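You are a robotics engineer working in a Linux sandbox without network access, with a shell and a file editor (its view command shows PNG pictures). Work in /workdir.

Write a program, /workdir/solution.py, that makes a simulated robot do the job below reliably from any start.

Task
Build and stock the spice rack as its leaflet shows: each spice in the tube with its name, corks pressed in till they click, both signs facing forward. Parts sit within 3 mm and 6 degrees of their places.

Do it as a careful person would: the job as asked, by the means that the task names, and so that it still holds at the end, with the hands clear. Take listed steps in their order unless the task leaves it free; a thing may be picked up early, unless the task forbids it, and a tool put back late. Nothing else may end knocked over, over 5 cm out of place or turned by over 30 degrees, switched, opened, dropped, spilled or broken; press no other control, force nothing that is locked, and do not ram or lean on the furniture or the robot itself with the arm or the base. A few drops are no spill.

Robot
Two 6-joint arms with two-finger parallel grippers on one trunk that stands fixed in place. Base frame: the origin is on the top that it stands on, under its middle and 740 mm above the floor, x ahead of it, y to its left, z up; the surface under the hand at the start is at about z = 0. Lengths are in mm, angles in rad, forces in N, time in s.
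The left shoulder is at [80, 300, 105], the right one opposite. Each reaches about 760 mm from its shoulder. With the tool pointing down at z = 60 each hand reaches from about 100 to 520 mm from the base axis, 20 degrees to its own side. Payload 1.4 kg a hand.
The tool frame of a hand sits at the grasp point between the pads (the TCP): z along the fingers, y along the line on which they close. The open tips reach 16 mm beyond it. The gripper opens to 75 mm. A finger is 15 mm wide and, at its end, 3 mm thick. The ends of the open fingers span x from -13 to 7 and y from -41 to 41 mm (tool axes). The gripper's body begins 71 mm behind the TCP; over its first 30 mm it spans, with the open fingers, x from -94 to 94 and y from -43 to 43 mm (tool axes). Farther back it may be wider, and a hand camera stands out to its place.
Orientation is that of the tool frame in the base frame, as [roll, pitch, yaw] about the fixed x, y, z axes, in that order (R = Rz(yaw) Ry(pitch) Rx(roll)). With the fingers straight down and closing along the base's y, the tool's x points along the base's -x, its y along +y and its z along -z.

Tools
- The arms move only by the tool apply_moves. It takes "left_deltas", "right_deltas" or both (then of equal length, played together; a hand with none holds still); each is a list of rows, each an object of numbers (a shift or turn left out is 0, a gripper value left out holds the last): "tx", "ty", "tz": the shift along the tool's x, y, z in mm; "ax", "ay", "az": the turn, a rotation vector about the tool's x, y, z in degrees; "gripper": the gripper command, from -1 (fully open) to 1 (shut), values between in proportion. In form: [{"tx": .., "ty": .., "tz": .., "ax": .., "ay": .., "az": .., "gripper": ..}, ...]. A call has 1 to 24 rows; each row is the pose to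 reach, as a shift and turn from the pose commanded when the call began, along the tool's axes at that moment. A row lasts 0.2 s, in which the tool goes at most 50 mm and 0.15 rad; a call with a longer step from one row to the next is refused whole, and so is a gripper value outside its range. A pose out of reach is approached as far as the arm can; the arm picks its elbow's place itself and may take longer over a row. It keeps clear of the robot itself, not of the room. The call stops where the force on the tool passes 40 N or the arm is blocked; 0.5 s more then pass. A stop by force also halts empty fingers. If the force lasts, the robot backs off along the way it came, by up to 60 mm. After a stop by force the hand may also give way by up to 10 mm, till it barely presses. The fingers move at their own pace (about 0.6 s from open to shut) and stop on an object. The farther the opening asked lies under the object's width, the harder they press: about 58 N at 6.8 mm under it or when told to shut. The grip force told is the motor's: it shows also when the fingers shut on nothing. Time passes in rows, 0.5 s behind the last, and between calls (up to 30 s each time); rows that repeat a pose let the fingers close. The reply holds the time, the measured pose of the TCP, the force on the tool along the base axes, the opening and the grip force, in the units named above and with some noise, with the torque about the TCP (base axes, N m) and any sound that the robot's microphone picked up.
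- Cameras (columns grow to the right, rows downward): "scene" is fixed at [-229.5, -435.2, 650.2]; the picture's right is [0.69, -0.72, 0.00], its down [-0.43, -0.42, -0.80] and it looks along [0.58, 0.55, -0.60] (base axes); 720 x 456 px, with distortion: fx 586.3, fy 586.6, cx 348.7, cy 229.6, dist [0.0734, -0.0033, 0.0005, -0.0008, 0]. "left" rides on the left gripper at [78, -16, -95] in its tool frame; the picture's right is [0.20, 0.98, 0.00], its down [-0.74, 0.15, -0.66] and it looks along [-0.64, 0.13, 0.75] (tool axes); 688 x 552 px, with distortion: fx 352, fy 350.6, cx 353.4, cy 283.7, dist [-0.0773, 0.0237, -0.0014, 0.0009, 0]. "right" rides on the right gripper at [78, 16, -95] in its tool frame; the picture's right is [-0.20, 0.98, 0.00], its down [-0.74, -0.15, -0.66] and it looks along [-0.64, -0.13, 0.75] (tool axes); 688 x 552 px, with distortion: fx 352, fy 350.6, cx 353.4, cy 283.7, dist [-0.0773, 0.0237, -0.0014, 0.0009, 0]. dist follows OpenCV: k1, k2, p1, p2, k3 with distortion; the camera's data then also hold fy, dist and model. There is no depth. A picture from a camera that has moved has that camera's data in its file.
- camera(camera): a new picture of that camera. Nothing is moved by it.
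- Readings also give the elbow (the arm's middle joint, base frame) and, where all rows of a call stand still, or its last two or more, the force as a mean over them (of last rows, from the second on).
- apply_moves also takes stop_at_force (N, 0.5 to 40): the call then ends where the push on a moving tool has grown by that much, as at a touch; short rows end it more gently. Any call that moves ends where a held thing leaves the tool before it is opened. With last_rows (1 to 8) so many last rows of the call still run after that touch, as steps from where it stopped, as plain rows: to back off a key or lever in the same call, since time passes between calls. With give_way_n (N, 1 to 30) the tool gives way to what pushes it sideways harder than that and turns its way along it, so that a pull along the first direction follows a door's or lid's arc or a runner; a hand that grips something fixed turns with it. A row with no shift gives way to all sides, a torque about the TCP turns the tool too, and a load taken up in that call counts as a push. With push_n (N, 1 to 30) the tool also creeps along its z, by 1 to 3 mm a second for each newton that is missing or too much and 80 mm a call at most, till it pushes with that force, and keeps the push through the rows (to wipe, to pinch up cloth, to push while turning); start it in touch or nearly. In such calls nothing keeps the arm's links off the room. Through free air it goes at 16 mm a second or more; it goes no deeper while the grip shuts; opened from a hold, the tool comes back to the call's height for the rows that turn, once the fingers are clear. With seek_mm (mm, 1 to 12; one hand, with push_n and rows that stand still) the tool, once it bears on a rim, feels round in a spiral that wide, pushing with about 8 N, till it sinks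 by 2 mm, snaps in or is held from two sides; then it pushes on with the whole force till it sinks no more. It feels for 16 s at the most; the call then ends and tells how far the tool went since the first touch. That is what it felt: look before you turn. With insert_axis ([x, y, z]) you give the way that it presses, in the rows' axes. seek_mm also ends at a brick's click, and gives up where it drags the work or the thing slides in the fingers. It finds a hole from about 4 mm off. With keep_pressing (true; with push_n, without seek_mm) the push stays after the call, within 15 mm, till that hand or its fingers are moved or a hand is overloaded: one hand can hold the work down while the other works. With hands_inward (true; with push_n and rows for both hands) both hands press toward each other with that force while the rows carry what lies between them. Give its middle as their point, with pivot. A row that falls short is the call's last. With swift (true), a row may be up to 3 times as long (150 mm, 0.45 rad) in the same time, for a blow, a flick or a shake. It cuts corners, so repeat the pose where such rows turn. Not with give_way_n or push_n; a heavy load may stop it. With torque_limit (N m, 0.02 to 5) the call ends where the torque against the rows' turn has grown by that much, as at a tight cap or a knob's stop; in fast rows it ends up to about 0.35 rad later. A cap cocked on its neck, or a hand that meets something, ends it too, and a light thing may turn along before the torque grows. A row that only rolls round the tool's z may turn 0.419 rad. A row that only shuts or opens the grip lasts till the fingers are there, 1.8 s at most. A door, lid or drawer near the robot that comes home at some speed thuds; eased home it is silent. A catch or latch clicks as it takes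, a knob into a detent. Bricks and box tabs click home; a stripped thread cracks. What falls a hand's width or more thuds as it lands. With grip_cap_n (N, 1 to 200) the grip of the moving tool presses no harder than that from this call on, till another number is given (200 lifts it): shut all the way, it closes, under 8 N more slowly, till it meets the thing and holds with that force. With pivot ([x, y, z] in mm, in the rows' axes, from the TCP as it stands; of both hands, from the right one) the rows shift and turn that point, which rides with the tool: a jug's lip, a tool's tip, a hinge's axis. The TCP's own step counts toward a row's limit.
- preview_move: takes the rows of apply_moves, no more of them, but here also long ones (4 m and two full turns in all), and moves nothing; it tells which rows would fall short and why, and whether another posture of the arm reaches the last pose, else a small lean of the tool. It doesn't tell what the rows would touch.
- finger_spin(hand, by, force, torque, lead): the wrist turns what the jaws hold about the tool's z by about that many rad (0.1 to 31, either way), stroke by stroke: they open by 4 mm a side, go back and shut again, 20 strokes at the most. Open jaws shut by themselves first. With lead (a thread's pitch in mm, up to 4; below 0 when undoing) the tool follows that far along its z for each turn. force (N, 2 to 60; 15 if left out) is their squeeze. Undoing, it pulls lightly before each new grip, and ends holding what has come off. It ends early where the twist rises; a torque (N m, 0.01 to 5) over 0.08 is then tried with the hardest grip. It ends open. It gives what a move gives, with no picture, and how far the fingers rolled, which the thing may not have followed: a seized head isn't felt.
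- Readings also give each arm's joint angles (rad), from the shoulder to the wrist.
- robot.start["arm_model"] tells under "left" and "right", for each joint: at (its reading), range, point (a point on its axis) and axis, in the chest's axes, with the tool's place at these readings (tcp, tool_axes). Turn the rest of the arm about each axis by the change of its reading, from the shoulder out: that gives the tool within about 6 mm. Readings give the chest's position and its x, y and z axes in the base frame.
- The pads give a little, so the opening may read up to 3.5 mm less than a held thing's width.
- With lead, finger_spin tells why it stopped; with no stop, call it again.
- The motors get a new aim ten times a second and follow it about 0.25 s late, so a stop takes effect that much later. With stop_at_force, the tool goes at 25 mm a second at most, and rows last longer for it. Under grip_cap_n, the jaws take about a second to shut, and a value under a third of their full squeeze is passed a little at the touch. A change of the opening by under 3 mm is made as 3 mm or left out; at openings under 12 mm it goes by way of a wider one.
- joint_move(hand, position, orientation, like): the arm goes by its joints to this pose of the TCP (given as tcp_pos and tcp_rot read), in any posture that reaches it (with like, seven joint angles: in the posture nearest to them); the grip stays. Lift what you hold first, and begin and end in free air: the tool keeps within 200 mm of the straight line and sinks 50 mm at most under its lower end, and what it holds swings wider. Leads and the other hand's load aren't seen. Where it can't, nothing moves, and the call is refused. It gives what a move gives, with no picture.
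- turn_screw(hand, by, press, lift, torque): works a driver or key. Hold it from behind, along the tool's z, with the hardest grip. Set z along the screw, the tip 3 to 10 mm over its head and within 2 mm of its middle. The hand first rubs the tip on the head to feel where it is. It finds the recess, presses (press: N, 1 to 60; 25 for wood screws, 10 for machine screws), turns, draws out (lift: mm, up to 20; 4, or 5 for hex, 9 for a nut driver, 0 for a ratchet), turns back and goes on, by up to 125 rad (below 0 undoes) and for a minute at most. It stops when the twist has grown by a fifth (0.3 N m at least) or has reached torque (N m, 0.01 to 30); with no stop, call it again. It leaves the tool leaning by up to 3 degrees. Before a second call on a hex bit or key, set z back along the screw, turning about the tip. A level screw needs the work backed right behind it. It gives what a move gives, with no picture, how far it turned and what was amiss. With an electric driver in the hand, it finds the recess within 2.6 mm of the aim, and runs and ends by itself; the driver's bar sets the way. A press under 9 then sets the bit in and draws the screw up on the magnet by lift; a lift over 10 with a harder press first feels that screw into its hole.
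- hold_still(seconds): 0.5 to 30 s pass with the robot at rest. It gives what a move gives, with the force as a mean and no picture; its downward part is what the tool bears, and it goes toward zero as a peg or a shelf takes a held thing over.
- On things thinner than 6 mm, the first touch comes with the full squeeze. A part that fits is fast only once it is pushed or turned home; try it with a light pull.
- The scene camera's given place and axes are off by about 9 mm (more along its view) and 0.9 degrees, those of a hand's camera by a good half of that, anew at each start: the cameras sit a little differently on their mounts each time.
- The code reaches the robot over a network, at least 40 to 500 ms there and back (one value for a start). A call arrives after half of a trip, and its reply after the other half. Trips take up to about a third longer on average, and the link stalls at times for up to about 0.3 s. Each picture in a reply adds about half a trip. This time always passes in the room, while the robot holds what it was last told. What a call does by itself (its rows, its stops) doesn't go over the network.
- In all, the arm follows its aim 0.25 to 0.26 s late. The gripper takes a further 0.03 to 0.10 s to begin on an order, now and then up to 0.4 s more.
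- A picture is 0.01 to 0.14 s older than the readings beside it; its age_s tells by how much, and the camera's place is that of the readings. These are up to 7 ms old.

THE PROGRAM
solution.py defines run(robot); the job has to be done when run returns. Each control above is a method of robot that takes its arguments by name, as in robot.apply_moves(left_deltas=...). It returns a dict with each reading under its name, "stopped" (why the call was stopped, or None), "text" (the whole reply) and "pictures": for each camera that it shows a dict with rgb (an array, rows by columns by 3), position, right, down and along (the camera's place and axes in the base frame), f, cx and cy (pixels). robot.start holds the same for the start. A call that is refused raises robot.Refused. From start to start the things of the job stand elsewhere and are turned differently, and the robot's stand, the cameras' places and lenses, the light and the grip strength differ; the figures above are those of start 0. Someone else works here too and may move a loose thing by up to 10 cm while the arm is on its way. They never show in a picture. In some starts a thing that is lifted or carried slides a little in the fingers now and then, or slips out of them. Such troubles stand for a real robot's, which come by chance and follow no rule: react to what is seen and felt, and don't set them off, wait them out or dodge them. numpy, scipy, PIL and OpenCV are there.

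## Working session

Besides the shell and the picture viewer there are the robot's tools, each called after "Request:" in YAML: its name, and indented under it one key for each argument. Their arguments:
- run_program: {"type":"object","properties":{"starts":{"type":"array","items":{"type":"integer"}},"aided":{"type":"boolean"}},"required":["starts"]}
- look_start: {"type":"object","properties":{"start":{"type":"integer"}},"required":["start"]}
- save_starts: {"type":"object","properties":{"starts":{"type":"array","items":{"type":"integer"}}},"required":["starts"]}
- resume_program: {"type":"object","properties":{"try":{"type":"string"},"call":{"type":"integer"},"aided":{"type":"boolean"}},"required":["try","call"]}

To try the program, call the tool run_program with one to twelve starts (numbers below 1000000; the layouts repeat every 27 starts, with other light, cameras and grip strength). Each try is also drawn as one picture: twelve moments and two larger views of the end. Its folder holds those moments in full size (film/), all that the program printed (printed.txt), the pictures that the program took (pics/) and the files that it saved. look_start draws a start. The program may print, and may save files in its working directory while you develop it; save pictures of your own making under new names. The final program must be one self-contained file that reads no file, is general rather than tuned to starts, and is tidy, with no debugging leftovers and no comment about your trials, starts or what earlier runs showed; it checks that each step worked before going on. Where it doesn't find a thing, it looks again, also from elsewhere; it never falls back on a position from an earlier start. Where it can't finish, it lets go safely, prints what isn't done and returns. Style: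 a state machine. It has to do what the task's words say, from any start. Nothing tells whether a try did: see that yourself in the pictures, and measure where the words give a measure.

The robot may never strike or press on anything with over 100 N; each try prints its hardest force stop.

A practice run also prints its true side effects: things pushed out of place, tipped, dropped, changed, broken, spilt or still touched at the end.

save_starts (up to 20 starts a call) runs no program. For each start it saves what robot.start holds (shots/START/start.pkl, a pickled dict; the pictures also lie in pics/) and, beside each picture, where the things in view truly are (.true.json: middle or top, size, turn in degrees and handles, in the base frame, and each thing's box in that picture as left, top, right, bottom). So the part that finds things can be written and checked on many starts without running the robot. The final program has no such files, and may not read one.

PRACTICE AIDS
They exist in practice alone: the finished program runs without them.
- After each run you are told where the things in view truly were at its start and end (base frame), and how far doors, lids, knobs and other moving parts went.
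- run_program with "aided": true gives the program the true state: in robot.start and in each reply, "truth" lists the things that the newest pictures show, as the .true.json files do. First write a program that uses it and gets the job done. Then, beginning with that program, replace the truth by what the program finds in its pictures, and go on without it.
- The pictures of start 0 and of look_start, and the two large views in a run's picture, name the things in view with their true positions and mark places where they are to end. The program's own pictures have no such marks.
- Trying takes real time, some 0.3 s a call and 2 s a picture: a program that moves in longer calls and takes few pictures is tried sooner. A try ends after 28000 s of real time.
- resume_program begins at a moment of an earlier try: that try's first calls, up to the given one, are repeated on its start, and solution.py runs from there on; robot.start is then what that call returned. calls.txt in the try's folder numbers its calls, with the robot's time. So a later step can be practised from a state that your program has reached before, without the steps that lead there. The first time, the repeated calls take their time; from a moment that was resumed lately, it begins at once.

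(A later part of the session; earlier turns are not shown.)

```bash
cd /workdir; cat lib/90_job.py
```

```text
# ---------------------------------------------------------------------------------------------
# The job
# ---------------------------------------------------------------------------------------------

SURVEY_POSES = {
    "left": ((85, 280, 200, 20, -90, 35), (80, 260, 200, 15, 10, 20), (45, 330, 210, 15, 80, 15), (25, 240, 200, 15, 0, 0),
             (45, 220, 240, 30, -100, 10), (10, 310, 240, 25, -110, 25), (-5, 300, 210, 15, -40, 15),
             (-5, 200, 210, 18, 20, -15), (-30, 220, 200, 15, -20, 0), (-25, 320, 210, 25, -110, 35),
             (-45, 240, 220, 25, -110, 15), (-55, 260, 200, 15, -10, 10), (-40, 340, 200, 20, 40, -15),
             (-65, 170, 240, 35, 110, 0)),
    "right": ((-5, 240, 200, 15, -90, -5), (5, 300, 210, 15, -30, 15), (10, 210, 200, 15, 20, -15), (35, 220, 200, 15, -10, 0),
              (30, 230, 220, 30, 90, -25), (40, 330, 220, 25, 110, -35), (60, 270, 220, 35, 110, -35),
              (55, 260, 200, 15, 10, -10), (45, 340, 200, 20, -40, 15), (65, 170, 240, 35, -110, 0))}
SEARCH_RADII = (90, 160, 300, 600)
PECKS = ((0, 0), (-1, 0), (1, 0), (-2, 0), (2, 0), (0, 1), (0, -1), (-3, 0), (3, 0), (-1, 1), (1, -1), (-1, -1), (1, 1),
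         (0, 2), (0, -2))
GRIP_SPREADS = ((2.5, 0.6, 1.2, 0.5, 0.7, 0.5), (5, 0.6, 5, 0.5, 7, 0.5), (12, 0.6, 12, 0.5, 20, 0.5))
SPICE_SPREADS = ((2.5, 0.6, 1.2, 0.05, 0.05, 0.05), *GRIP_SPREADS[1:])
WIGGLE = 4.0
TIPPING_PUSHES = (2.6, 3.2, 2.4, 3.8, 2.9, 2.0, 4.4, 3.4, 1.4, 2.6)
MOST_TRIES = 9
MOST_RETAKES = 3
MOST_TROUBLES = 40


class State(Enum):
    WAKE = auto()
    SURVEY = auto()
    SEARCH = auto()
    CHOOSE = auto()
    REACH = auto()
    GRASP = auto()
    TURN = auto()
    REPLAN = auto()
    CARRY = auto()
    AIM = auto()
    INSERT = auto()
    WITHDRAW = auto()
    PRESS = auto()
    BALANCE = auto()
    SET_DOWN = auto()
    REGRIP = auto()
    RELEASE = auto()
    CHECK = auto()
    INSPECT = auto()
    RECOVER = auto()
    GIVE_UP = auto()
    DONE = auto()


class Job:
    """The state machine. Each state is the method of its name, which returns the next state.

    One arm works at a time, while the other is parked. It moves part along legs; hold is the hold that it is
    making for or has, and way_back the pose to which it can draw back in a straight line. A part that is
    only put aside is to end far from the points away_from.
    """

    def __init__(self, robot):
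        self.arms = [Arm(robot, hand) for hand in SIDE]
        self.bench = Bench()
        self.stage = State.WAKE
        self.part = self.wanted = self.hold = self.way_back = self.away_from = None
        self.legs = []
        self.carrying = False
        self.pecks = 0
        self.tries = Counter()
        self.retakes = Counter()
        self.searches = Counter()

    def run(self):
        state, troubles = State.WAKE, 0
        while state is not State.DONE:
            try:
                state = getattr(self, state.name.lower())()
            except Exception as trouble:
                print(f"{state.name}: {trouble}")
                troubles += 1 if self.stage is State.CHOOSE else MOST_TROUBLES / 4
                state = State.RECOVER if troubles < MOST_TROUBLES else State.GIVE_UP

    # Getting about

    def load(self):
        return apply(inv(self.hold.grip.tool), self.part.shape.cloud) if self.carrying else None

    def way_to(self, q):
        arm, bench = self.arm, self.bench
        return route(arm, q, bench.obstacles(), self.load()) or route(arm, q, bench.things(), self.load())

    def travel(self, q, way=None):
        arm = self.arm
        way = way or self.way_to(q)
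        if way is None:
            arm.shunned.append(q)
            raise Trouble(f"the {arm.hand} arm has no free way")
        self.way_back = None
        if not arm.anchored:
            arm.anchor()
        arm.follow(way)
        if np.abs(arm.q - q).max() > 6 * DEG:
            arm.barred.append(q)
            arm.anchor()
            raise Trouble(f"the {arm.hand} arm fell short")

    def use(self, arm):
        if arm is not self.arm:
            self.travel(parking(self.arm.hand))
            self.arm = arm

    def look_over(self, points, weights, count):
        """New pictures from wherever the points can be seen best."""
        arms = [self.arm] if self.carrying else self.arms
        chosen = choose_lookouts(arms, points, weights, self.bench.obstacles(), count, self.load())
        pictures = []
        for arm, q in sorted(chosen, key=lambda option: option[0] is not self.arm):
            self.use(arm)
            if way := self.way_to(q):
                self.travel(q, way)
                pictures.append(arm.picture())
        return pictures

    def look_at(self, parts, count):
        points = np.vstack([apply(part.T, part.shape.edges[::8, :3]) for part in parts])
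        return self.look_over(points, np.ones(len(points)), count)

    # Finding out where things are

    def wake(self):
        """Lifts the hands off the table, and finds how their cameras sit."""
        for arm in self.arms:
            if arm.T[2, 3] < 200:
                arm.rise()
            arm.anchor()
            for swing in (25, 0, 45):
                arm.follow([inverse(arm.hand, polar_pose(arm.hand, swing * SIDE[arm.hand], 250, 300, 65))])
                if arm.find_camera() > 0.6:
                    break
            arm.follow([parking(arm.hand)])
        self.stage = State.SURVEY
        return State.SURVEY

    def survey(self):
        pictures = []
        for arm in self.arms:
            for numbers in SURVEY_POSES[arm.hand]:
                arm.follow([inverse(arm.hand, polar_pose(arm.hand, *numbers))])
                pictures.append(arm.picture())
            arm.follow([parking(arm.hand)])
        self.bench = Bench()
        self.bench.learn(pictures)
        self.stage = State.CHOOSE
        return State.CHOOSE

    def search(self):
        """Looks for a part, first near where it was last known to be, and each time farther afield."""
        bench, part, self.wanted = self.bench, self.wanted, None
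        rounds, turn_in_round = divmod(self.searches[part], len(SEARCH_RADII))
        radius = SEARCH_RADII[turn_in_round]
        self.searches[part] += 1
        if part.last_place is None:
            weights = bench.unseen * np.exp(-(norm(TABLE_POINTS - bench.centre()) / 350) ** 2)
        else:
            weights = np.exp(-(norm((TABLE_POINTS - part.last_place)[:, :2]) / radius) ** 2)
            weights *= bench.unseen + 0.1 if turn_in_round > 1 else 1
        pictures = self.look_over(TABLE_POINTS, weights, 6)
        bench.look_for(part, pictures, radius, rounds > 0)
        print(f"{part.name}: {'not found' if part.T is None else 'found'}")
        if part.put_in and (part.kind.drop and turn_in_round if part.T is None else bench.is_seated(part)):
            part.fitted, part.T = True, bench.seat(part)
        return State.REPLAN if self.carrying else State.CHOOSE

    # Deciding what to do next

    def choose(self):
        bench = self.bench
        if bench.base.T is not None and bench.base.T[0, 1] > (0.9 if self.tries[bench.base] < 6 else 0):
            bench.base.fitted = True
        waiting = [part for part in bench.parts if not part.fitted]
        if not waiting:
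            return State.INSPECT
        due = [part for part in waiting if part.step == waiting[0].step]
        for part in waiting:
            if part.T is None and self.searches[part] < len(SEARCH_RADII) * (4 if part in due else 1):
                self.wanted = part
                return State.SEARCH
        due = [part for part in due if part.T is not None and self.tries[part] < MOST_TRIES]
        for part in sorted(due, key=lambda part: self.tries[part]):
            if self.begin(part):
                return State.REACH
        for part in due:
            self.tries[part] += 1
            if (other := self.blocker(part)) and self.begin(other, bench.ends(part)):
                return State.REACH
        for part in due:
            if part.shape.round and self.tries[part] > 2:
                bench.miss(part)
            elif part is not bench.base:
                part.lose()
        return State.CHOOSE if due else State.GIVE_UP

    def begin(self, part, away_from=None):
        """Plans a part's trip. Returns whether there is one."""
        self.part, self.away_from, self.legs = part, away_from, self.plan(part, away_from)
        self.tries[part] += bool(self.legs)
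        return bool(self.legs)

    def plan(self, part, away_from=None, without=()):
        """The legs that take a part to its seat, or else to the table away from some points; or None."""
        bench = self.bench
        for things in (bench.obstacles(part, *without), bench.things(part, *without)):
            for _ in range(25):
                start = InHand(self.hold) if self.carrying else bench.site(part, part.T, things)
                if part is bench.base:
                    legs = plan_turn(self.arms, part, start, things)
                elif away_from is None:
                    legs = plan_trip(self.arms, part, start, bench.seat_site(part, things), things)
                else:
                    legs = plan_aside(self.arms, part, start, things, away_from)
                if legs is None:
                    break
                if all(hold.allowed(hold.arm is self.arm) for leg in legs for hold in (leg.pick, leg.place) if hold.cost):
                    return legs
        return None

    def blocker(self, part):
        """A loose part that keeps this one from being taken or from being put in; or None."""
        loose = [other for other in self.bench.parts[1:]
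                 if other is not part and other.T is not None and other.kind.rests and not other.fitted]
        loose.sort(key=lambda other: other.shape.distance(apply(inv(other.T), self.bench.ends(part))).min())
        return next((other for n, other in enumerate(loose[:5]) if self.plan(part, without=loose[:n + 1])), None)

    def replan(self):
        """Plans the rest of the trip for the part as it is held now."""
        self.tries[self.part] += 1 / 3
        if self.tries[self.part] > MOST_TRIES:
            return State.GIVE_UP
        self.legs = self.plan(self.part, self.away_from) or self.legs
        self.legs[0].place.grip = self.hold.grip
        return State.CARRY

    def off_plan(self):
        """Whether the part has slid in the fingers, or its place has moved, by more than the plan allows for."""
        planned = self.legs[0].place
        slip = untwist(inv(planned.grip.tool) @ self.hold.grip.tool)
        return norm(slip[:3]) > 6 or norm(slip[3:]) > 4 * DEG or norm((planned.T - self.hold.T)[:2, 3]) > 10

    # Picking a part up

    def reach(self):
        """Brings the open hand near the part, and looks whether it is still there."""
        hold = self.hold = self.legs[0].pick
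        self.use(hold.arm)
        self.arm.open_to(hold.grip.opening)
        self.travel(self.arm.angles(hold.outside()))
        self.aim_at_part((2.5, 5, 12))
        return State.GRASP

    def aim_at_part(self, reaches):
        """Moves the aim to where the part is. If it has been missed there before and found again, the fingers decide."""
        bench, part, hold = self.bench, self.part, self.hold
        T = bench.spot(self.arm.picture(), part, hold.T, reaches)
        if T is not None:
            moved = farthest_shift(part.shape, T, hold.T)
            part.T = hold.T = T
            if moved > 10:
                raise Trouble(f"the {part.name} has been moved")
        elif not bench.misses_at(hold.T):
            bench.miss(part)
            raise Trouble(f"the {part.name} isn't where it was")

    def grasp(self):
        """Puts the fingers round the part, and has a last look from there."""
        arm, hold = self.arm, self.hold
        self.way_back = hold.outside()
        arm.slide(hold.outside())
        self.part.handled = True
        arm.slide(shifted(hold.tool(), 3 * unit(hold.back)))
        arm.settle(hold.tool(), tolerance=1.0)
        self.aim_at_part((1.5, 4))
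        arm.settle(hold.tool(), tolerance=1.0)
        return self.take()

    def take(self):
        """Shuts the fingers on the part and, unless it is the base, lifts it out."""
        arm, hold, part = self.arm, self.hold, self.part
        arm.shut(part.kind.squeeze)
        if not hold.grip.fits(arm.gap):
            self.bench.miss(part)
            raise Trouble(f"the fingers missed the {part.name}")
        hold.grip = hold.grip.as_taken(inv(hold.T) @ arm.T)
        self.searches[part] = 0
        if self.legs[0].way:
            return State.TURN
        part.T = part.last_pose = None
        self.carrying, self.way_back = True, hold.tool(hold.rise)
        arm.slide(hold.tool(hold.rise), 0.15)
        self.look_at_grip()
        return State.CARRY

    def turn(self):
        """Slides the base round on the table, bearing down on it a little. It gives too little hold to be carried."""
        arm, hold, leg = self.arm, self.hold, self.legs[0]
        try:
            arm.follow([arm.angles(shifted(T, (hold.T[2, 3] - 1.5) * Z) @ hold.grip.tool) for T in leg.way[1:]], 0.25)
            arm.ease(arm.T, 8, 0.3)
        finally:
            self.part.T, hold.back = hold.part_pose(), leg.place.back
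            hold.T, self.way_back = self.part.T, shifted(arm.T, hold.back)
            self.bench.fix_rack()
        return State.RELEASE

    def look_at_grip(self):
        """Makes sure that the part is in the hand, and finds how it sits there. Returns the picture.

        The uneven outline of a spice doesn't tell a slight lean, which would make it skip when it lands.
        """
        arm, hold, part = self.arm, self.hold, self.part
        if not hold.grip.holds(arm.gap):
            raise Trouble(f"the {part.name} has left the fingers")
        picture = arm.picture()
        spreads = SPICE_SPREADS if part.kind.drop else GRIP_SPREADS
        T, fit = locate_widely(picture, part.shape, hold.part_pose(), spreads, self.bench.things(), arm.T, (4, 2))
        if fit.support > 0.3:
            hold.grip = replace(hold.grip, tool=inv(T) @ arm.T)
        return picture

    # Putting it in its place

    def carry(self):
        self.hold = replace(self.legs[0].place, grip=self.hold.grip)
        if self.off_plan():
            return State.REPLAN
        self.travel(self.arm.angles(self.hold.tool(self.hold.rise)))
        self.pecks, self.arm.heard, self.part.put_in = 0, "", False
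        return State.AIM if len(self.legs) == 1 and self.away_from is None else State.SET_DOWN

    def aim_at_seat(self):
        """Looks at the held part and at the rack together, and moves the aim to where the seat is.

        A spice is let go so high that the fingertips stay out of its tube.
        """
        bench, hold, part = self.bench, self.hold, self.part
        picture = self.look_at_grip()
        load = Thing(part.name, part.shape, hold.part_pose())
        if not bench.locate_rack(picture, hold.T[:3, 3], [load]) and not self.searches[bench.base]:
            self.wanted, bench.base.last_place = bench.base, bench.base.middle()
            raise Trouble("the rack isn't where it was")
        seat = min(part.kind.alike(bench.seat(part)), key=lambda T: norm(T[:3, :3] - hold.T[:3, :3]).sum())
        hold.T = shifted(seat, part.kind.drop * Z)
        if part.host.shape is TUBE:
            hold.T = shifted(hold.T, bench.tube_sway(picture, part.host, [load]))
        if part.kind.drop:
            tips = apply(hold.T @ hold.grip.tool, FINGER_PIECES[0])[:, 2].min()
            hold.T = shifted(hold.T, max(0.0, apply(part.host.T, (TUBE.height + 4) * Z)[2] - tips) * Z)

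    def aim(self):
        """Hovers the part over its seat. A sign is canted, so that one corner has to find the slot first."""
        arm, hold, kind = self.arm, self.hold, self.part.kind
        self.way_back = hold.tool(hold.rise)
        if self.pecks >= len(PECKS):
            arm.shunned.append(arm.angles(hold.tool()))
            raise Trouble(f"the {self.part.name} doesn't go in")
        hold.cant = hold.best_cant(kind.cant)
        for _ in range(2):
            self.aim_at_seat()
            if self.off_plan():
                self.bench.fix_rack()
                return State.REPLAN
            hold.nudge = self.peck()
            arm.settle(hold.tool(kind.entry - kind.drop + abs(hold.cant) * kind.shape.solids[0].half[0] + 3), hold.foot())
        return State.INSERT

    def peck(self):
        """How far beside the seat to aim, after meeting its rim: across a slot, else mostly along the line of sight."""
        hold, kind, (first, second) = self.hold, self.part.kind, PECKS[self.pecks]
        if hold.cant:
            return np.array([kind.sweep * (second / 2 - np.sign(hold.cant)), 0.9 * first - 0.6, 0])
        ahead = unit((hold.T[:3, 3] - self.arm.calibration.camera(self.arm.q)[:3, 3]) * [1, 1, 0])
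        return ((kind.recession + 1.3 * first) * ahead + 1.3 * second * np.cross(Z, ahead)) @ hold.T[:3, :3]

    def sink(self, height, step=10):
        """Lowers the held part, never more than a step beyond where it has got to. Returns whether it got nearly that low."""
        while True:
            aim = max(height, self.hold.height() - step)
            self.arm.ease(self.hold.tool(aim), 16)
            if self.hold.height() > aim + 4.5 or aim == height:
                return self.hold.height() < height + 5

    def insert(self):
        hold, kind = self.hold, self.part.kind
        rim = kind.entry - kind.drop
        if hold.cant:
            self.sink(rim - 1)
            hold.nudge[0] = math.copysign(0.8 * kind.sweep, hold.cant)
            self.arm.ease(hold.tool(rim - 1))
            hold.nudge[0], hold.cant = 0.6 * hold.nudge[0], 0.0
        if self.sink(rim - 6) and hold.height() < rim - 2.5:
            if self.sink(0 if kind.drop else -2) and kind.drop:
                self.arm.settle(hold.tool(), hold.foot())
        maybe_home = hold.height() < kind.doubt + 1 or self.clicked() or kind.shape is HEADER
        return State.PRESS if maybe_home else State.WITHDRAW

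    def withdraw(self):
        self.pecks += 1
        self.arm.slide(self.hold.tool(self.hold.rise), 0.1)
        return State.AIM

    def clicked(self):
        return "snap" in self.arm.heard or "click" in self.arm.heard

    def press(self):
        """Pushes the part home, a cork till it clicks, and takes the load off again."""
        arm, hold, part = self.arm, self.hold, self.part
        for force in part.kind.pushes * (3 if part.shape is CORK else 1):
            if not self.clicked():
                with contextlib.suppress(Stopped):
                    arm.ease(arm.T, 10, 0.6, -force * Z, hold.foot())
        if part.kind.pushes:
            arm.ease(arm.T, 8, 0.6)
        if not self.clicked():
            self.aim_at_seat()
            if not (self.caught() if part.shape is HEADER else hold.height() < part.kind.doubt):
                return State.WITHDRAW
        part.put_in = True
        return State.BALANCE if part.shape is HEADER else State.RELEASE

    def caught(self):
        """Whether the foot of the tall sign is in its slot, so that it doesn't follow the hand forward and back.

        Its height doesn't tell, for it can slide in the fingers all but unseen.
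        """
        arm, hold = self.arm, self.hold
        down, across, feet = arm.T, hold.T[:3, 1], []
        for side in (-1, 1):
            arm.ease(shifted(down, 5 * Z + side * WIGGLE * across), 8, 0.6)
            self.look_at_grip()
            feet.append(hold.part_pose()[:3, 3] @ across)
        arm.ease(down, 8, 0.6)
        return feet[1] - feet[0] < WIGGLE

    def balance(self):
        """Leaves the tall sign resting on the back wall of its slot, all but upright, and looks whether it stays so."""
        arm, hold, part = self.arm, self.hold, self.part
        hold.nudge = apply(inv(hold.T), hold.part_pose()[:3, 3]) * [1, 0, 1]
        standing = hold.T @ pose(None, hold.nudge)
        hold.nudge[1] = 2.0
        for attempt, push in enumerate(2 * TIPPING_PUSHES):
            if attempt:
                arm.shut(part.kind.squeeze)
            self.tip_back(standing, push)
            picture = arm.picture()
            self.bench.locate_rack(picture, hold.T[:3, 3], [Thing(part.name, HEADER, standing)])
            seat = self.bench.seat(part)
            T, fit = self.bench.locate_sign(picture, part, seat)
            if fit.support > 0.5 and 0.2 < apply(inv(seat) @ T, HEADER.middle)[1] < np.interp(attempt, (2, 16), (2.0, 2.9)):
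                break
        return State.RELEASE

    def tip_back(self, standing, push):
        """Leans the sign forward to lever its foot to the back wall, lets go, and has one finger push it past the upright."""
        arm, hold = self.arm, self.hold
        arm.ease(standing @ pose(rot_x(3 * DEG), (0, 2, 0.5)) @ hold.grip.as_taken(inv(standing) @ arm.T).tool, 10, 0.6)
        arm.open_to(hold.grip.width + 2 * RELEASE_PLAY)
        for backward, rows in ((RELEASE_PLAY - 4, 6), (RELEASE_PLAY + push, 16), (hold.nudge[1], 8)):
            arm.ease(standing @ pose(None, backward * Y) @ hold.grip.tool, rows, 0.3)

    def set_down(self):
        """Puts the part on the table, feeling for it."""
        arm, hold = self.arm, self.hold
        self.way_back = hold.tool(hold.rise)
        self.look_at_grip()
        if self.off_plan():
            return State.REPLAN
        arm.settle(hold.tool(12), hold.foot(), 1.0)
        self.sink(-15, 6)
        arm.ease(arm.T, 8, 0.6)
        height = hold.height()
        if height > 7:
            arm.shunned.append(arm.angles(hold.tool()))
            raise Trouble(f"something is under the {self.part.name}")
        if self.legs[1:] and not self.part.kind.rests:
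            return State.REGRIP
        for other in (hold, *(leg.pick for leg in self.legs[1:2])):
            other.T = shifted(other.T, height * Z)
        return State.RELEASE

    def regrip(self):
        """Takes another hold of a sign that stands on the table, between loosened fingers."""
        arm, new = self.arm, self.legs[1].pick
        way = regrip_way(self.hold, new, self.bench.things())
        if way is None:
            raise Trouble(f"the fingers can't get round the {self.part.name}")
        self.hold, self.legs = new, self.legs[1:]
        arm.open_to(LOOSE_GAP)
        arm.follow(way, 0.2)
        arm.settle(new.tool(), tolerance=1.0)
        self.part.T = new.T
        return self.take()

    def release(self):
        arm, hold, part = self.arm, self.hold, self.part
        arm.open_to(min(OPEN, hold.grip.width + 2 * RELEASE_PLAY))
        self.carrying, part.T, self.way_back = False, hold.T, hold.outside()
        part.fitted = part.put_in
        arm.slide(hold.outside(), 0.15)
        self.legs = self.legs[1:]
        return State.REACH if self.legs else State.CHECK

    # Checking the work

    def check(self):
        """Looks whether the part is in its seat: from where the hand is, and if in doubt from elsewhere."""
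        bench, part = self.bench, self.part
        for arm in self.arms:
            arm.shunned.clear()
        self.searches[bench.base] = 0
        if part is bench.base and not bench.locate_rack(self.arm.picture(), part.middle()):
            part.lose()
            return State.CHOOSE
        bench.fix_rack()
        if not part.fitted:
            return State.CHOOSE
        doubtful = self.verify([part], [self.arm.picture()])
        print(f"{part.name}: {'not seen in place' if doubtful else 'in place'}")
        return State.CHOOSE

    def verify(self, parts, pictures):
        """Takes back a part that a closer look doesn't show in its place either. Returns those that stay in doubt.

        What is under the corks has been checked before, and stays where it is.
        """
        bench, doubtful = self.bench, []
        verdicts = bench.judge(parts, pictures)
        corked = any(cork.fitted for cork in bench.step(6))
        for part in parts:
            buried = corked and part.step < 6
            if part in verdicts and verdicts[part].miss <= part.kind.play or buried and part not in verdicts:
                continue
            verdict = bench.judge([part], pictures + self.look_at([part], 2)).get(part)
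            if verdict is None or verdict.miss <= part.kind.play:
                continue
            if not buried and self.retakes[part] < MOST_RETAKES:
                self.retakes[part] += 1
                part.fitted, part.T = False, bench.base.T @ verdict.on_base
                if verdict.miss == math.inf:
                    part.lose()
                raise Trouble(f"the {part.name} isn't in its place")
            doubtful.append(part.name)
        return doubtful

    def inspect(self):
        """Looks the finished rack over, and takes the hand away."""
        parts = self.bench.parts
        doubtful = self.verify(parts[1:], self.look_at(parts, 3))
        self.travel(parking(self.arm.hand))
        print("The spice rack is built and stocked." + (f" Not seen in place: {', '.join(doubtful)}." if doubtful else ""))
        return State.DONE

    # When things go wrong

    def recover(self):
        """Notes whether the hand still has its part, and lets it get clear."""
        arm, part = self.arm, self.part
        if not arm.anchored:
            arm.anchor()
        if self.carrying:
            arm.shut(part.kind.squeeze)
            if not self.hold.grip.holds(arm.gap):
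                self.carrying, part.T, part.last_place = False, None, self.hold.part_pose()[:3, 3]
                self.way_back = None if self.way_back is None else shifted(arm.T, self.hold.back)
        if self.way_back is not None:
            way_back, self.way_back = self.way_back, None
            if not self.carrying:
                arm.open_to(self.hold.grip.opening)
            arm.slide(way_back, 0.15)
        return State.SEARCH if self.wanted else State.REPLAN if self.carrying else self.stage

    def put_away(self):
        self.away_from, self.legs = (), self.plan(self.part, ())
        if self.legs and self.carry() is State.SET_DOWN and self.set_down() is State.RELEASE:
            self.release()

    def let_go(self):
        """Lowers the held part till it touches something, and opens the fingers."""
        if self.carrying:
            self.hold = Hold(self.arm, self.hold.grip, self.hold.part_pose(), 1.0)
            with contextlib.suppress(Trouble):
                self.sink(-300, 8)
            self.arm.open_to(min(OPEN, self.hold.grip.width + 2 * RELEASE_PLAY))
            self.carrying = False
            self.arm.slide(self.arm.T @ pose(None, -40 * Z))

    def give_up(self):
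        steps = (self.put_away, self.let_go) if self.carrying else ()
        for step in (*steps, lambda: self.travel(parking(self.arm.hand))):
                step()
        print("Not done: " + (", ".join(part.name for part in self.bench.parts if not part.fitted) or "the last look"))
        return State.DONE


def run(robot):
    Job(robot).run()
```

```bash
cd /workdir; cat lib/70_arm.py; sed -n 1,140p lib/60_parts.py
```

```text
# ---------------------------------------------------------------------------------------------
# An arm
# ---------------------------------------------------------------------------------------------

MOST_ROWS = 24
SHAKE = np.array([0.6, 1, -1, 0.7, -0.7, 0.6]) * DEG


class Trouble(Exception):
    """A step didn't work."""


class Stopped(Trouble):
    """The robot ended a move early."""


def floats(values):
    return [float(v) for v in values]


def drawn_back(T, out, up, back, lean):
    """A tool pose that is higher, farther back from the direction out and leaning more (in degrees)."""
    return pose(turn(np.cross(out, Z) * lean * DEG) @ T[:3, :3], T[:3, 3] + up * Z - back * out)


class Arm:
    """Moves an arm to true poses. q holds its joint readings and aim the joint angles that it was last told.

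    barred lists the joint angles that it can't take, and shunned those at which the present part gave trouble.
    """

    def __init__(self, robot, hand):
        self.robot, self.hand = robot, hand
        self.heard = ""
        self.note(robot.start)
        self.aim = self.q
        self.bias = np.zeros(6)
        self.anchored = False
        self.barred, self.shunned = [], []
        self.calibration = Calibration(hand, np.eye(4))
        self.last_picture = None

    def note(self, reply):
        R = Rotation.from_euler("xyz", reply[f"{self.hand}_tcp_rot"]).as_matrix()
        self.q = inverse(self.hand, pose(R, reply[f"{self.hand}_tcp_pos"]))
        self.gap = reply[f"{self.hand}_finger_gap"]
        self.heard += str(reply.get("heard", ""))
        return reply

    def flange(self, q):
        return links(self.hand, q)[-1]

    @property
    def T(self):
        return self.calibration.tool(self.q)

    def angles(self, T):
        q = self.calibration.angles(T)
        if q is None:
            raise Trouble(f"a pose is out of the {self.hand} arm's reach")
        return q

    def anchor(self):
        """Tells the arm to stay where it is, so that its command is known exactly."""
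        T, aim = self.flange(self.q), self.q
        side = -SIDE[self.hand]
        like = np.insert(self.q * [side, 1, 1, 1, side, side] + [0, 0, 0, 0, math.pi / 2, 0], 2, 0)
        with contextlib.suppress(self.robot.Refused):
            reply = self.note(self.robot.joint_move(hand=self.hand, position=floats(T[:3, 3]), like=floats(like),
                                                    orientation=floats(Rotation.from_matrix(T[:3, :3]).as_euler("xyz"))))
            self.aim, self.bias, self.anchored = aim, np.zeros(6), not reply["stopped"]

    def rows(self, aims):
        back = inv(self.flange(self.aim))
        steps = (untwist(back @ self.flange(q)) / [1, 1, 1, DEG, DEG, DEG] for q in aims)
        return [dict(zip(("tx", "ty", "tz", "ax", "ay", "az"), floats(step))) for step in steps]

    def can_reach(self, q, other_parked):
        """Asks whether the arm may go to these joint angles with the other arm parked, and bars them if not."""
        answer = self.robot.preview_move(**{f"{self.hand}_deltas": self.rows(np.linspace(self.aim, q, 7)[1:])})["text"]
        refused = "no clear posture" in answer and (other_parked or "other arm" not in answer)
        if refused:
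            self.barred.append(q)
        return not refused

    def play(self, aims, grip=None, **options):
        """Plays one row for each set of joint angles."""
        aims = np.clip(aims, JOINT_LOW, JOINT_HIGH)
        for first in range(0, len(aims), MOST_ROWS):
            some = aims[first:first + MOST_ROWS]
            rows = self.rows(some)
            if grip is not None:
                rows[0]["gripper"] = float(grip)
            reply = self.note(self.robot.apply_moves(**{f"{self.hand}_deltas": rows}, **options))
            self.aim = some[-1]
            fell_short = "short by" in reply["text"]
            if fell_short:
                self.barred.append(self.q)
                self.shunned.append(aims[-1])
            if fell_short or reply["stopped"]:
                self.aim, self.anchored = self.q, False
                raise Stopped(f"the {self.hand} arm didn't get through: {reply['stopped'] or 'it fell short'}")

    def follow(self, way, pace=0.8):
        """Goes through joint angles, starting and ending gently. If it ends well off its aim, its command is in doubt."""
        way = np.array([self.aim, *(q + self.bias for q in way)])
        fine = np.vstack([way[:1]] + [np.linspace(a, b, 9)[1:] for a, b in zip(way, way[1:])])
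        steps = [untwist(inv(self.flange(a)) @ self.flange(b)) for a, b in zip(fine, fine[1:])]
        along = np.r_[0, np.cumsum([max(norm(s[:3]) / 45, norm(s[3:]) / 0.135, 1e-6) for s in steps])] / pace
        n = math.ceil(along[-1]) + 2
        speed = np.minimum(1, np.minimum(np.arange(n) + 1, n - np.arange(n)) / 3)
        marks = np.cumsum(speed) / speed.sum() * along[-1]
        self.play(np.array([np.interp(marks, along, joint) for joint in fine.T]).T)
        self.anchored &= bool(np.abs(self.q - self.aim).max() < 1.6 * DEG)

    def slide(self, T, pace=0.2):
        """Goes along the straight line to a pose."""
        here = self.calibration.tool(self.aim - self.bias)
        count = 2 + int(norm(T[:3, 3] - here[:3, 3]) / 15)
        self.follow([self.angles(between(here, T, (k + 1) / count)) for k in range(count)], pace)

    def ease(self, T, rows=8, shake=1.2, force=ORIGIN, point=ORIGIN):
        """Goes straight to a pose in so many rows, with a fading shake that frees the joints from their friction.

        With a force, the aims lie as far beyond the pose as makes a point on the tool press with that force.
        """
        end = self.angles(T) + self.bias + force @ jacobian(self.hand, self.q, point) / STIFFNESS
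        rows = max(rows, math.ceil(np.abs(end - self.aim).max() / (2.5 * DEG)))
        if rows > 18:
            raise Trouble(f"the {self.hand} arm is too far from where it should be")
        aims = np.linspace(self.aim, end, rows + 1)[1:]
        shake *= np.clip(berth(self.hand, end, self.gap) / 25 - 0.2, 0, 1)
        k = np.arange(MOST_ROWS)
        self.play(aims[np.minimum(k, rows - 1)] + (shake * (-1) ** k * (1 - k / k[-1]))[:, None] * SHAKE)

    def settle(self, T, point=ORIGIN, tolerance=0.5):
        """Brings a point on the tool to where T has it, in free air, and learns the arm's bias on the way."""
        def miss():
            return norm((apply(T, point) - apply(self.T, point)) * [1, 1, 0.5])

        for attempt in range(3):
            if miss() < tolerance and (attempt or norm(untwist(inv(T) @ self.T)[3:]) < 0.4 * DEG):
                return
            if attempt:
                self.bias = np.clip(self.bias + 0.6 * (self.aim - self.q - self.bias), -1.5 * DEG, 1.5 * DEG)
            self.ease(T)
        if miss() > 4:
            self.shunned.append(self.q)
            self.bias, self.anchored = np.zeros(6), False
            raise Trouble(f"something is in the {self.hand} arm's way")

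    def wait(self):
        self.play([self.aim] * 2)

    def open_to(self, gap):
        self.play([self.aim], grip=1 - 2 * gap / OPEN)

    def shut(self, squeeze):
        self.play([self.aim], grip=1, grip_cap_n=squeeze)
        self.wait()

    def snapshot(self):
        return self.robot.camera(camera=self.hand)["pictures"][self.hand]

    def picture(self):
        self.last_picture = Picture(self.snapshot(), self.calibration, self.gap)
        self.q = self.last_picture.q
        return self.last_picture

    def view(self, q):
        """A stand-in for the picture that the camera would take at these joint angles."""
        self.last_picture.clear_mask()
        view = copy.copy(self.last_picture)
        view.T = self.calibration.camera(q)
        return view

    def rise(self):
        """Goes up and back from where it starts, leaning as its wrist requires."""
        T, out = self.T, rot_z(self.q[0]) @ X
        steps = ((20, 0, 1), (45, 0, 6), (70, 8, 12), (95, 25, 18), (110, 45, 22))
        self.follow([self.angles(drawn_back(T, out, *step)) for step in steps], 0.6)

    def find_camera(self):
        """Finds where the camera sits on the hand, from the fingers at several openings. Returns the fit's support."""
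        shots = []
        for gap in (OPEN, OPEN / 2, OPEN / 10):
            self.open_to(gap)
            shots.append((self.snapshot(), self.gap, inv(self.flange(self.q))))
        told = twist(np.mean([untwist(back @ told_pose(data)) for data, _, back in shots], 0))
        self.calibration = Calibration(self.hand, told)
        return fit_mount(self.calibration, [Picture(data, self.calibration, gap) for data, gap, _ in shots])


# ---------------------------------------------------------------------------------------------
# The parts of the job
# ---------------------------------------------------------------------------------------------

STANDING = np.eye(4)


@dataclass(eq=False)
class Grip:
    """A way to hold a part: the tool's pose in the part's frame. With a skew, the pads aren't square to the part yet."""
    shape: Shape
    tool: np.ndarray
    width: float
    opening: float
    cost: float
    give: float = 4.5
    exit_angles: tuple = (0, 30, -30, 60, -60, 85, -85)
    skew: np.ndarray = None

    def fits(self, gap):
        """Whether the shut fingers stand as far apart as they would on the part."""
        return self.holds(gap) and self.width - self.give < gap < self.width + 2.5

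    def holds(self, gap):
        """Whether there is anything between the shut fingers."""
        return gap > min(self.width / 3, 4)

    def as_taken(self, tool):
        """The grip that comes of shutting at this pose: the pads centre the part and square it up."""
        x, _, z, _, tilt, _ = untwist(inv(self.tool) @ tool)
        square = self.tool if self.skew is None else inv(self.skew) @ self.tool
        return replace(self, tool=square @ twist([x, 0, z, 0, tilt, 0]), skew=None)

    def exits(self):
        """The straight moves that take the fingers off the part, in tool axes."""
        found = []
        for way in (rot_y(angle * DEG) @ -Z for angle in self.exit_angles):
            for distance in range(40, 125, 5):
                tool = self.tool @ pose(None, distance * way)
                if palm_clearance(self.shape, tool) < 8:
                    break
                if self.shape.distance(apply(tool, np.vstack(FINGER_PIECES[:2]))).min() > 10:
                    found.append(distance * way)
                    break
        return found


def make_grip(shape, point, heading, tilt, width, cost, floor=-math.inf, play=9.0, depth=14.0):
    """A grip on a point that lies so deep between the fingers, which reach no lower than floor."""
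    R = rot_z(heading * DEG) @ rot_y(math.pi - tilt * DEG)
    T = pose(R, point - R @ [-2, 0, 16 - depth])
    T[2, 3] += max(0.0, floor - apply(T, FINGER_PIECES[0])[:, 2].min())
    return Grip(shape, T, width, min(OPEN, width + 2 * play), cost)


def leaning_grips(shape, point, heading, tilts, best_tilt, width, **options):
    return [make_grip(shape, point, heading, tilt, width, abs(tilt - best_tilt) / 25, **options) for tilt in tilts]


def fallen(shape):
    """The pose of a thing that has fallen over about its y."""
    return pose(rot_y(90 * DEG), (-shape.height / 2, 0, shape.solids[0].half[0]))


def fallen_grips(shape, height, width):
    """Grips on a fallen thing at so far from its foot. Those that lean towards its top can stand it up again."""
    rest = fallen(shape)
    grips = (make_grip(shape, apply(rest, height * Z), heading, tilt * side, width, 2.5 + abs(tilt - 28) / 25, 0, depth=8)
             for (heading, side), tilt in itertools.product(((0, -1), (180, 1)), range(0, 43, 7)))
    return [replace(grip, tool=inv(rest) @ grip.tool) for grip in grips]


def palm_clearance(shape, tool):
    """How near the palm comes to a part between the fingers."""
    return shape.distance(apply(tool, PALM_SECTION)).min()


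def header_grips():
    """Grips by the faces, from above or from a side, each with the fingers as far in as the palm allows."""
    grips = []
    for heading, tilt, off in itertools.product((0, 180), range(-60, 101, 10), (0, 15, 30)):
        places = ((side * off, 0, z) for z in range(95, 165, 5) for side in (1, -1))
        tried = (make_grip(HEADER, p, heading, tilt, 3, off / 15 + abs(tilt) / 40, play=11) for p in places)
        grips += itertools.islice((grip for grip in tried if palm_clearance(HEADER, grip.tool) > 10), 1)
    return grips


@dataclass(eq=False)
class Kind:
    """How a sort of part is handled."""
    shape: Shape
    grips: list
    turns: int                      # in how many turns about its z it looks alike
    entry: float = 0.0              # how far over its seat it meets the rim
    pushes: tuple = ()              # the forces that are tried to seat it
    drop: float = 0.0               # how far over its seat it is let go
    recession: float = 0.0          # how much farther off its rounded or ragged top makes it look
    squeeze: float = 200.0          # the most that it bears
    rests: tuple = (STANDING,)      # the poses in which it can stay on the table
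    reversible: bool = False        # whether its two ends are alike
    leans: tuple = (0.0,)           # how it may lean on its way into a slot or out of one
    cant: float = 0.0               # by how much one corner is lowered to find a slot
    sweep: float = 0.0              # how far that corner is moved to find the slot's end
    doubt: float = 4.0              # how far over its seat it may seem to be when it is home
    play: float = 2.8               # how far off its seat it may look once it has been let go
    slouch: float = 0.0             # how far its middle leans back when it rests in its slot
    likeness: float = 0.4           # the least share of its edges that a close look has to show
    tint_play: float = 0.35         # how far off its tint may look before that counts against it

    def alike(self, T):
        poses = [T @ pose(rot_z(2 * math.pi * k / self.turns)) for k in range(self.turns)]
        if self.reversible and abs(T[2, 2]) < 0.7:
            poses += [P @ pose(rot_x(math.pi), self.shape.height * Z) for P in poses]
        return poses


def rolling_kind(shape, grips, height, **options):
    """The kind of a round part, which is taken so far from its foot if it has fallen over."""
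    return Kind(shape, grips + fallen_grips(shape, height, grips[0].width), 24, rests=(STANDING, fallen(shape)), **options)


def stick_kind(shape, recession):
    floor = shape.height - 20
    grips = leaning_grips(shape, (floor + 12) * Z, 0, range(0, 71, 7), 20, 12, floor=floor, play=11)
    return rolling_kind(shape, grips, floor + 9, entry=101, drop=105 - floor, recession=recession, reversible=True)


def cork_grips():
    """Grips on the cap. To get at a cork by the arm's own foot, some take it farther out, leaning back or sideways too."""
    grips = {tilt: make_grip(CORK, (4.5 * (tilt < -10), 0, 19), 0, tilt, 30, abs(tilt - 14) / 25, 11.5, depth=7)
             for tilt in range(-42, 50, 7)}
    skews = [pose(rot_x(angle * DEG), 19 * (Z - rot_x(angle * DEG) @ Z)) for angle in (-11, 11)]
    return [*grips.values(), *(replace(grips[tilt], tool=skew @ grips[tilt].tool, cost=3.5, skew=skew)
                               for tilt in (-21, -35) for skew in skews)]


def rail_grips():
    """Grips across the rail, best at its middle. With no room on one side, a finger goes into the middle hole."""
```

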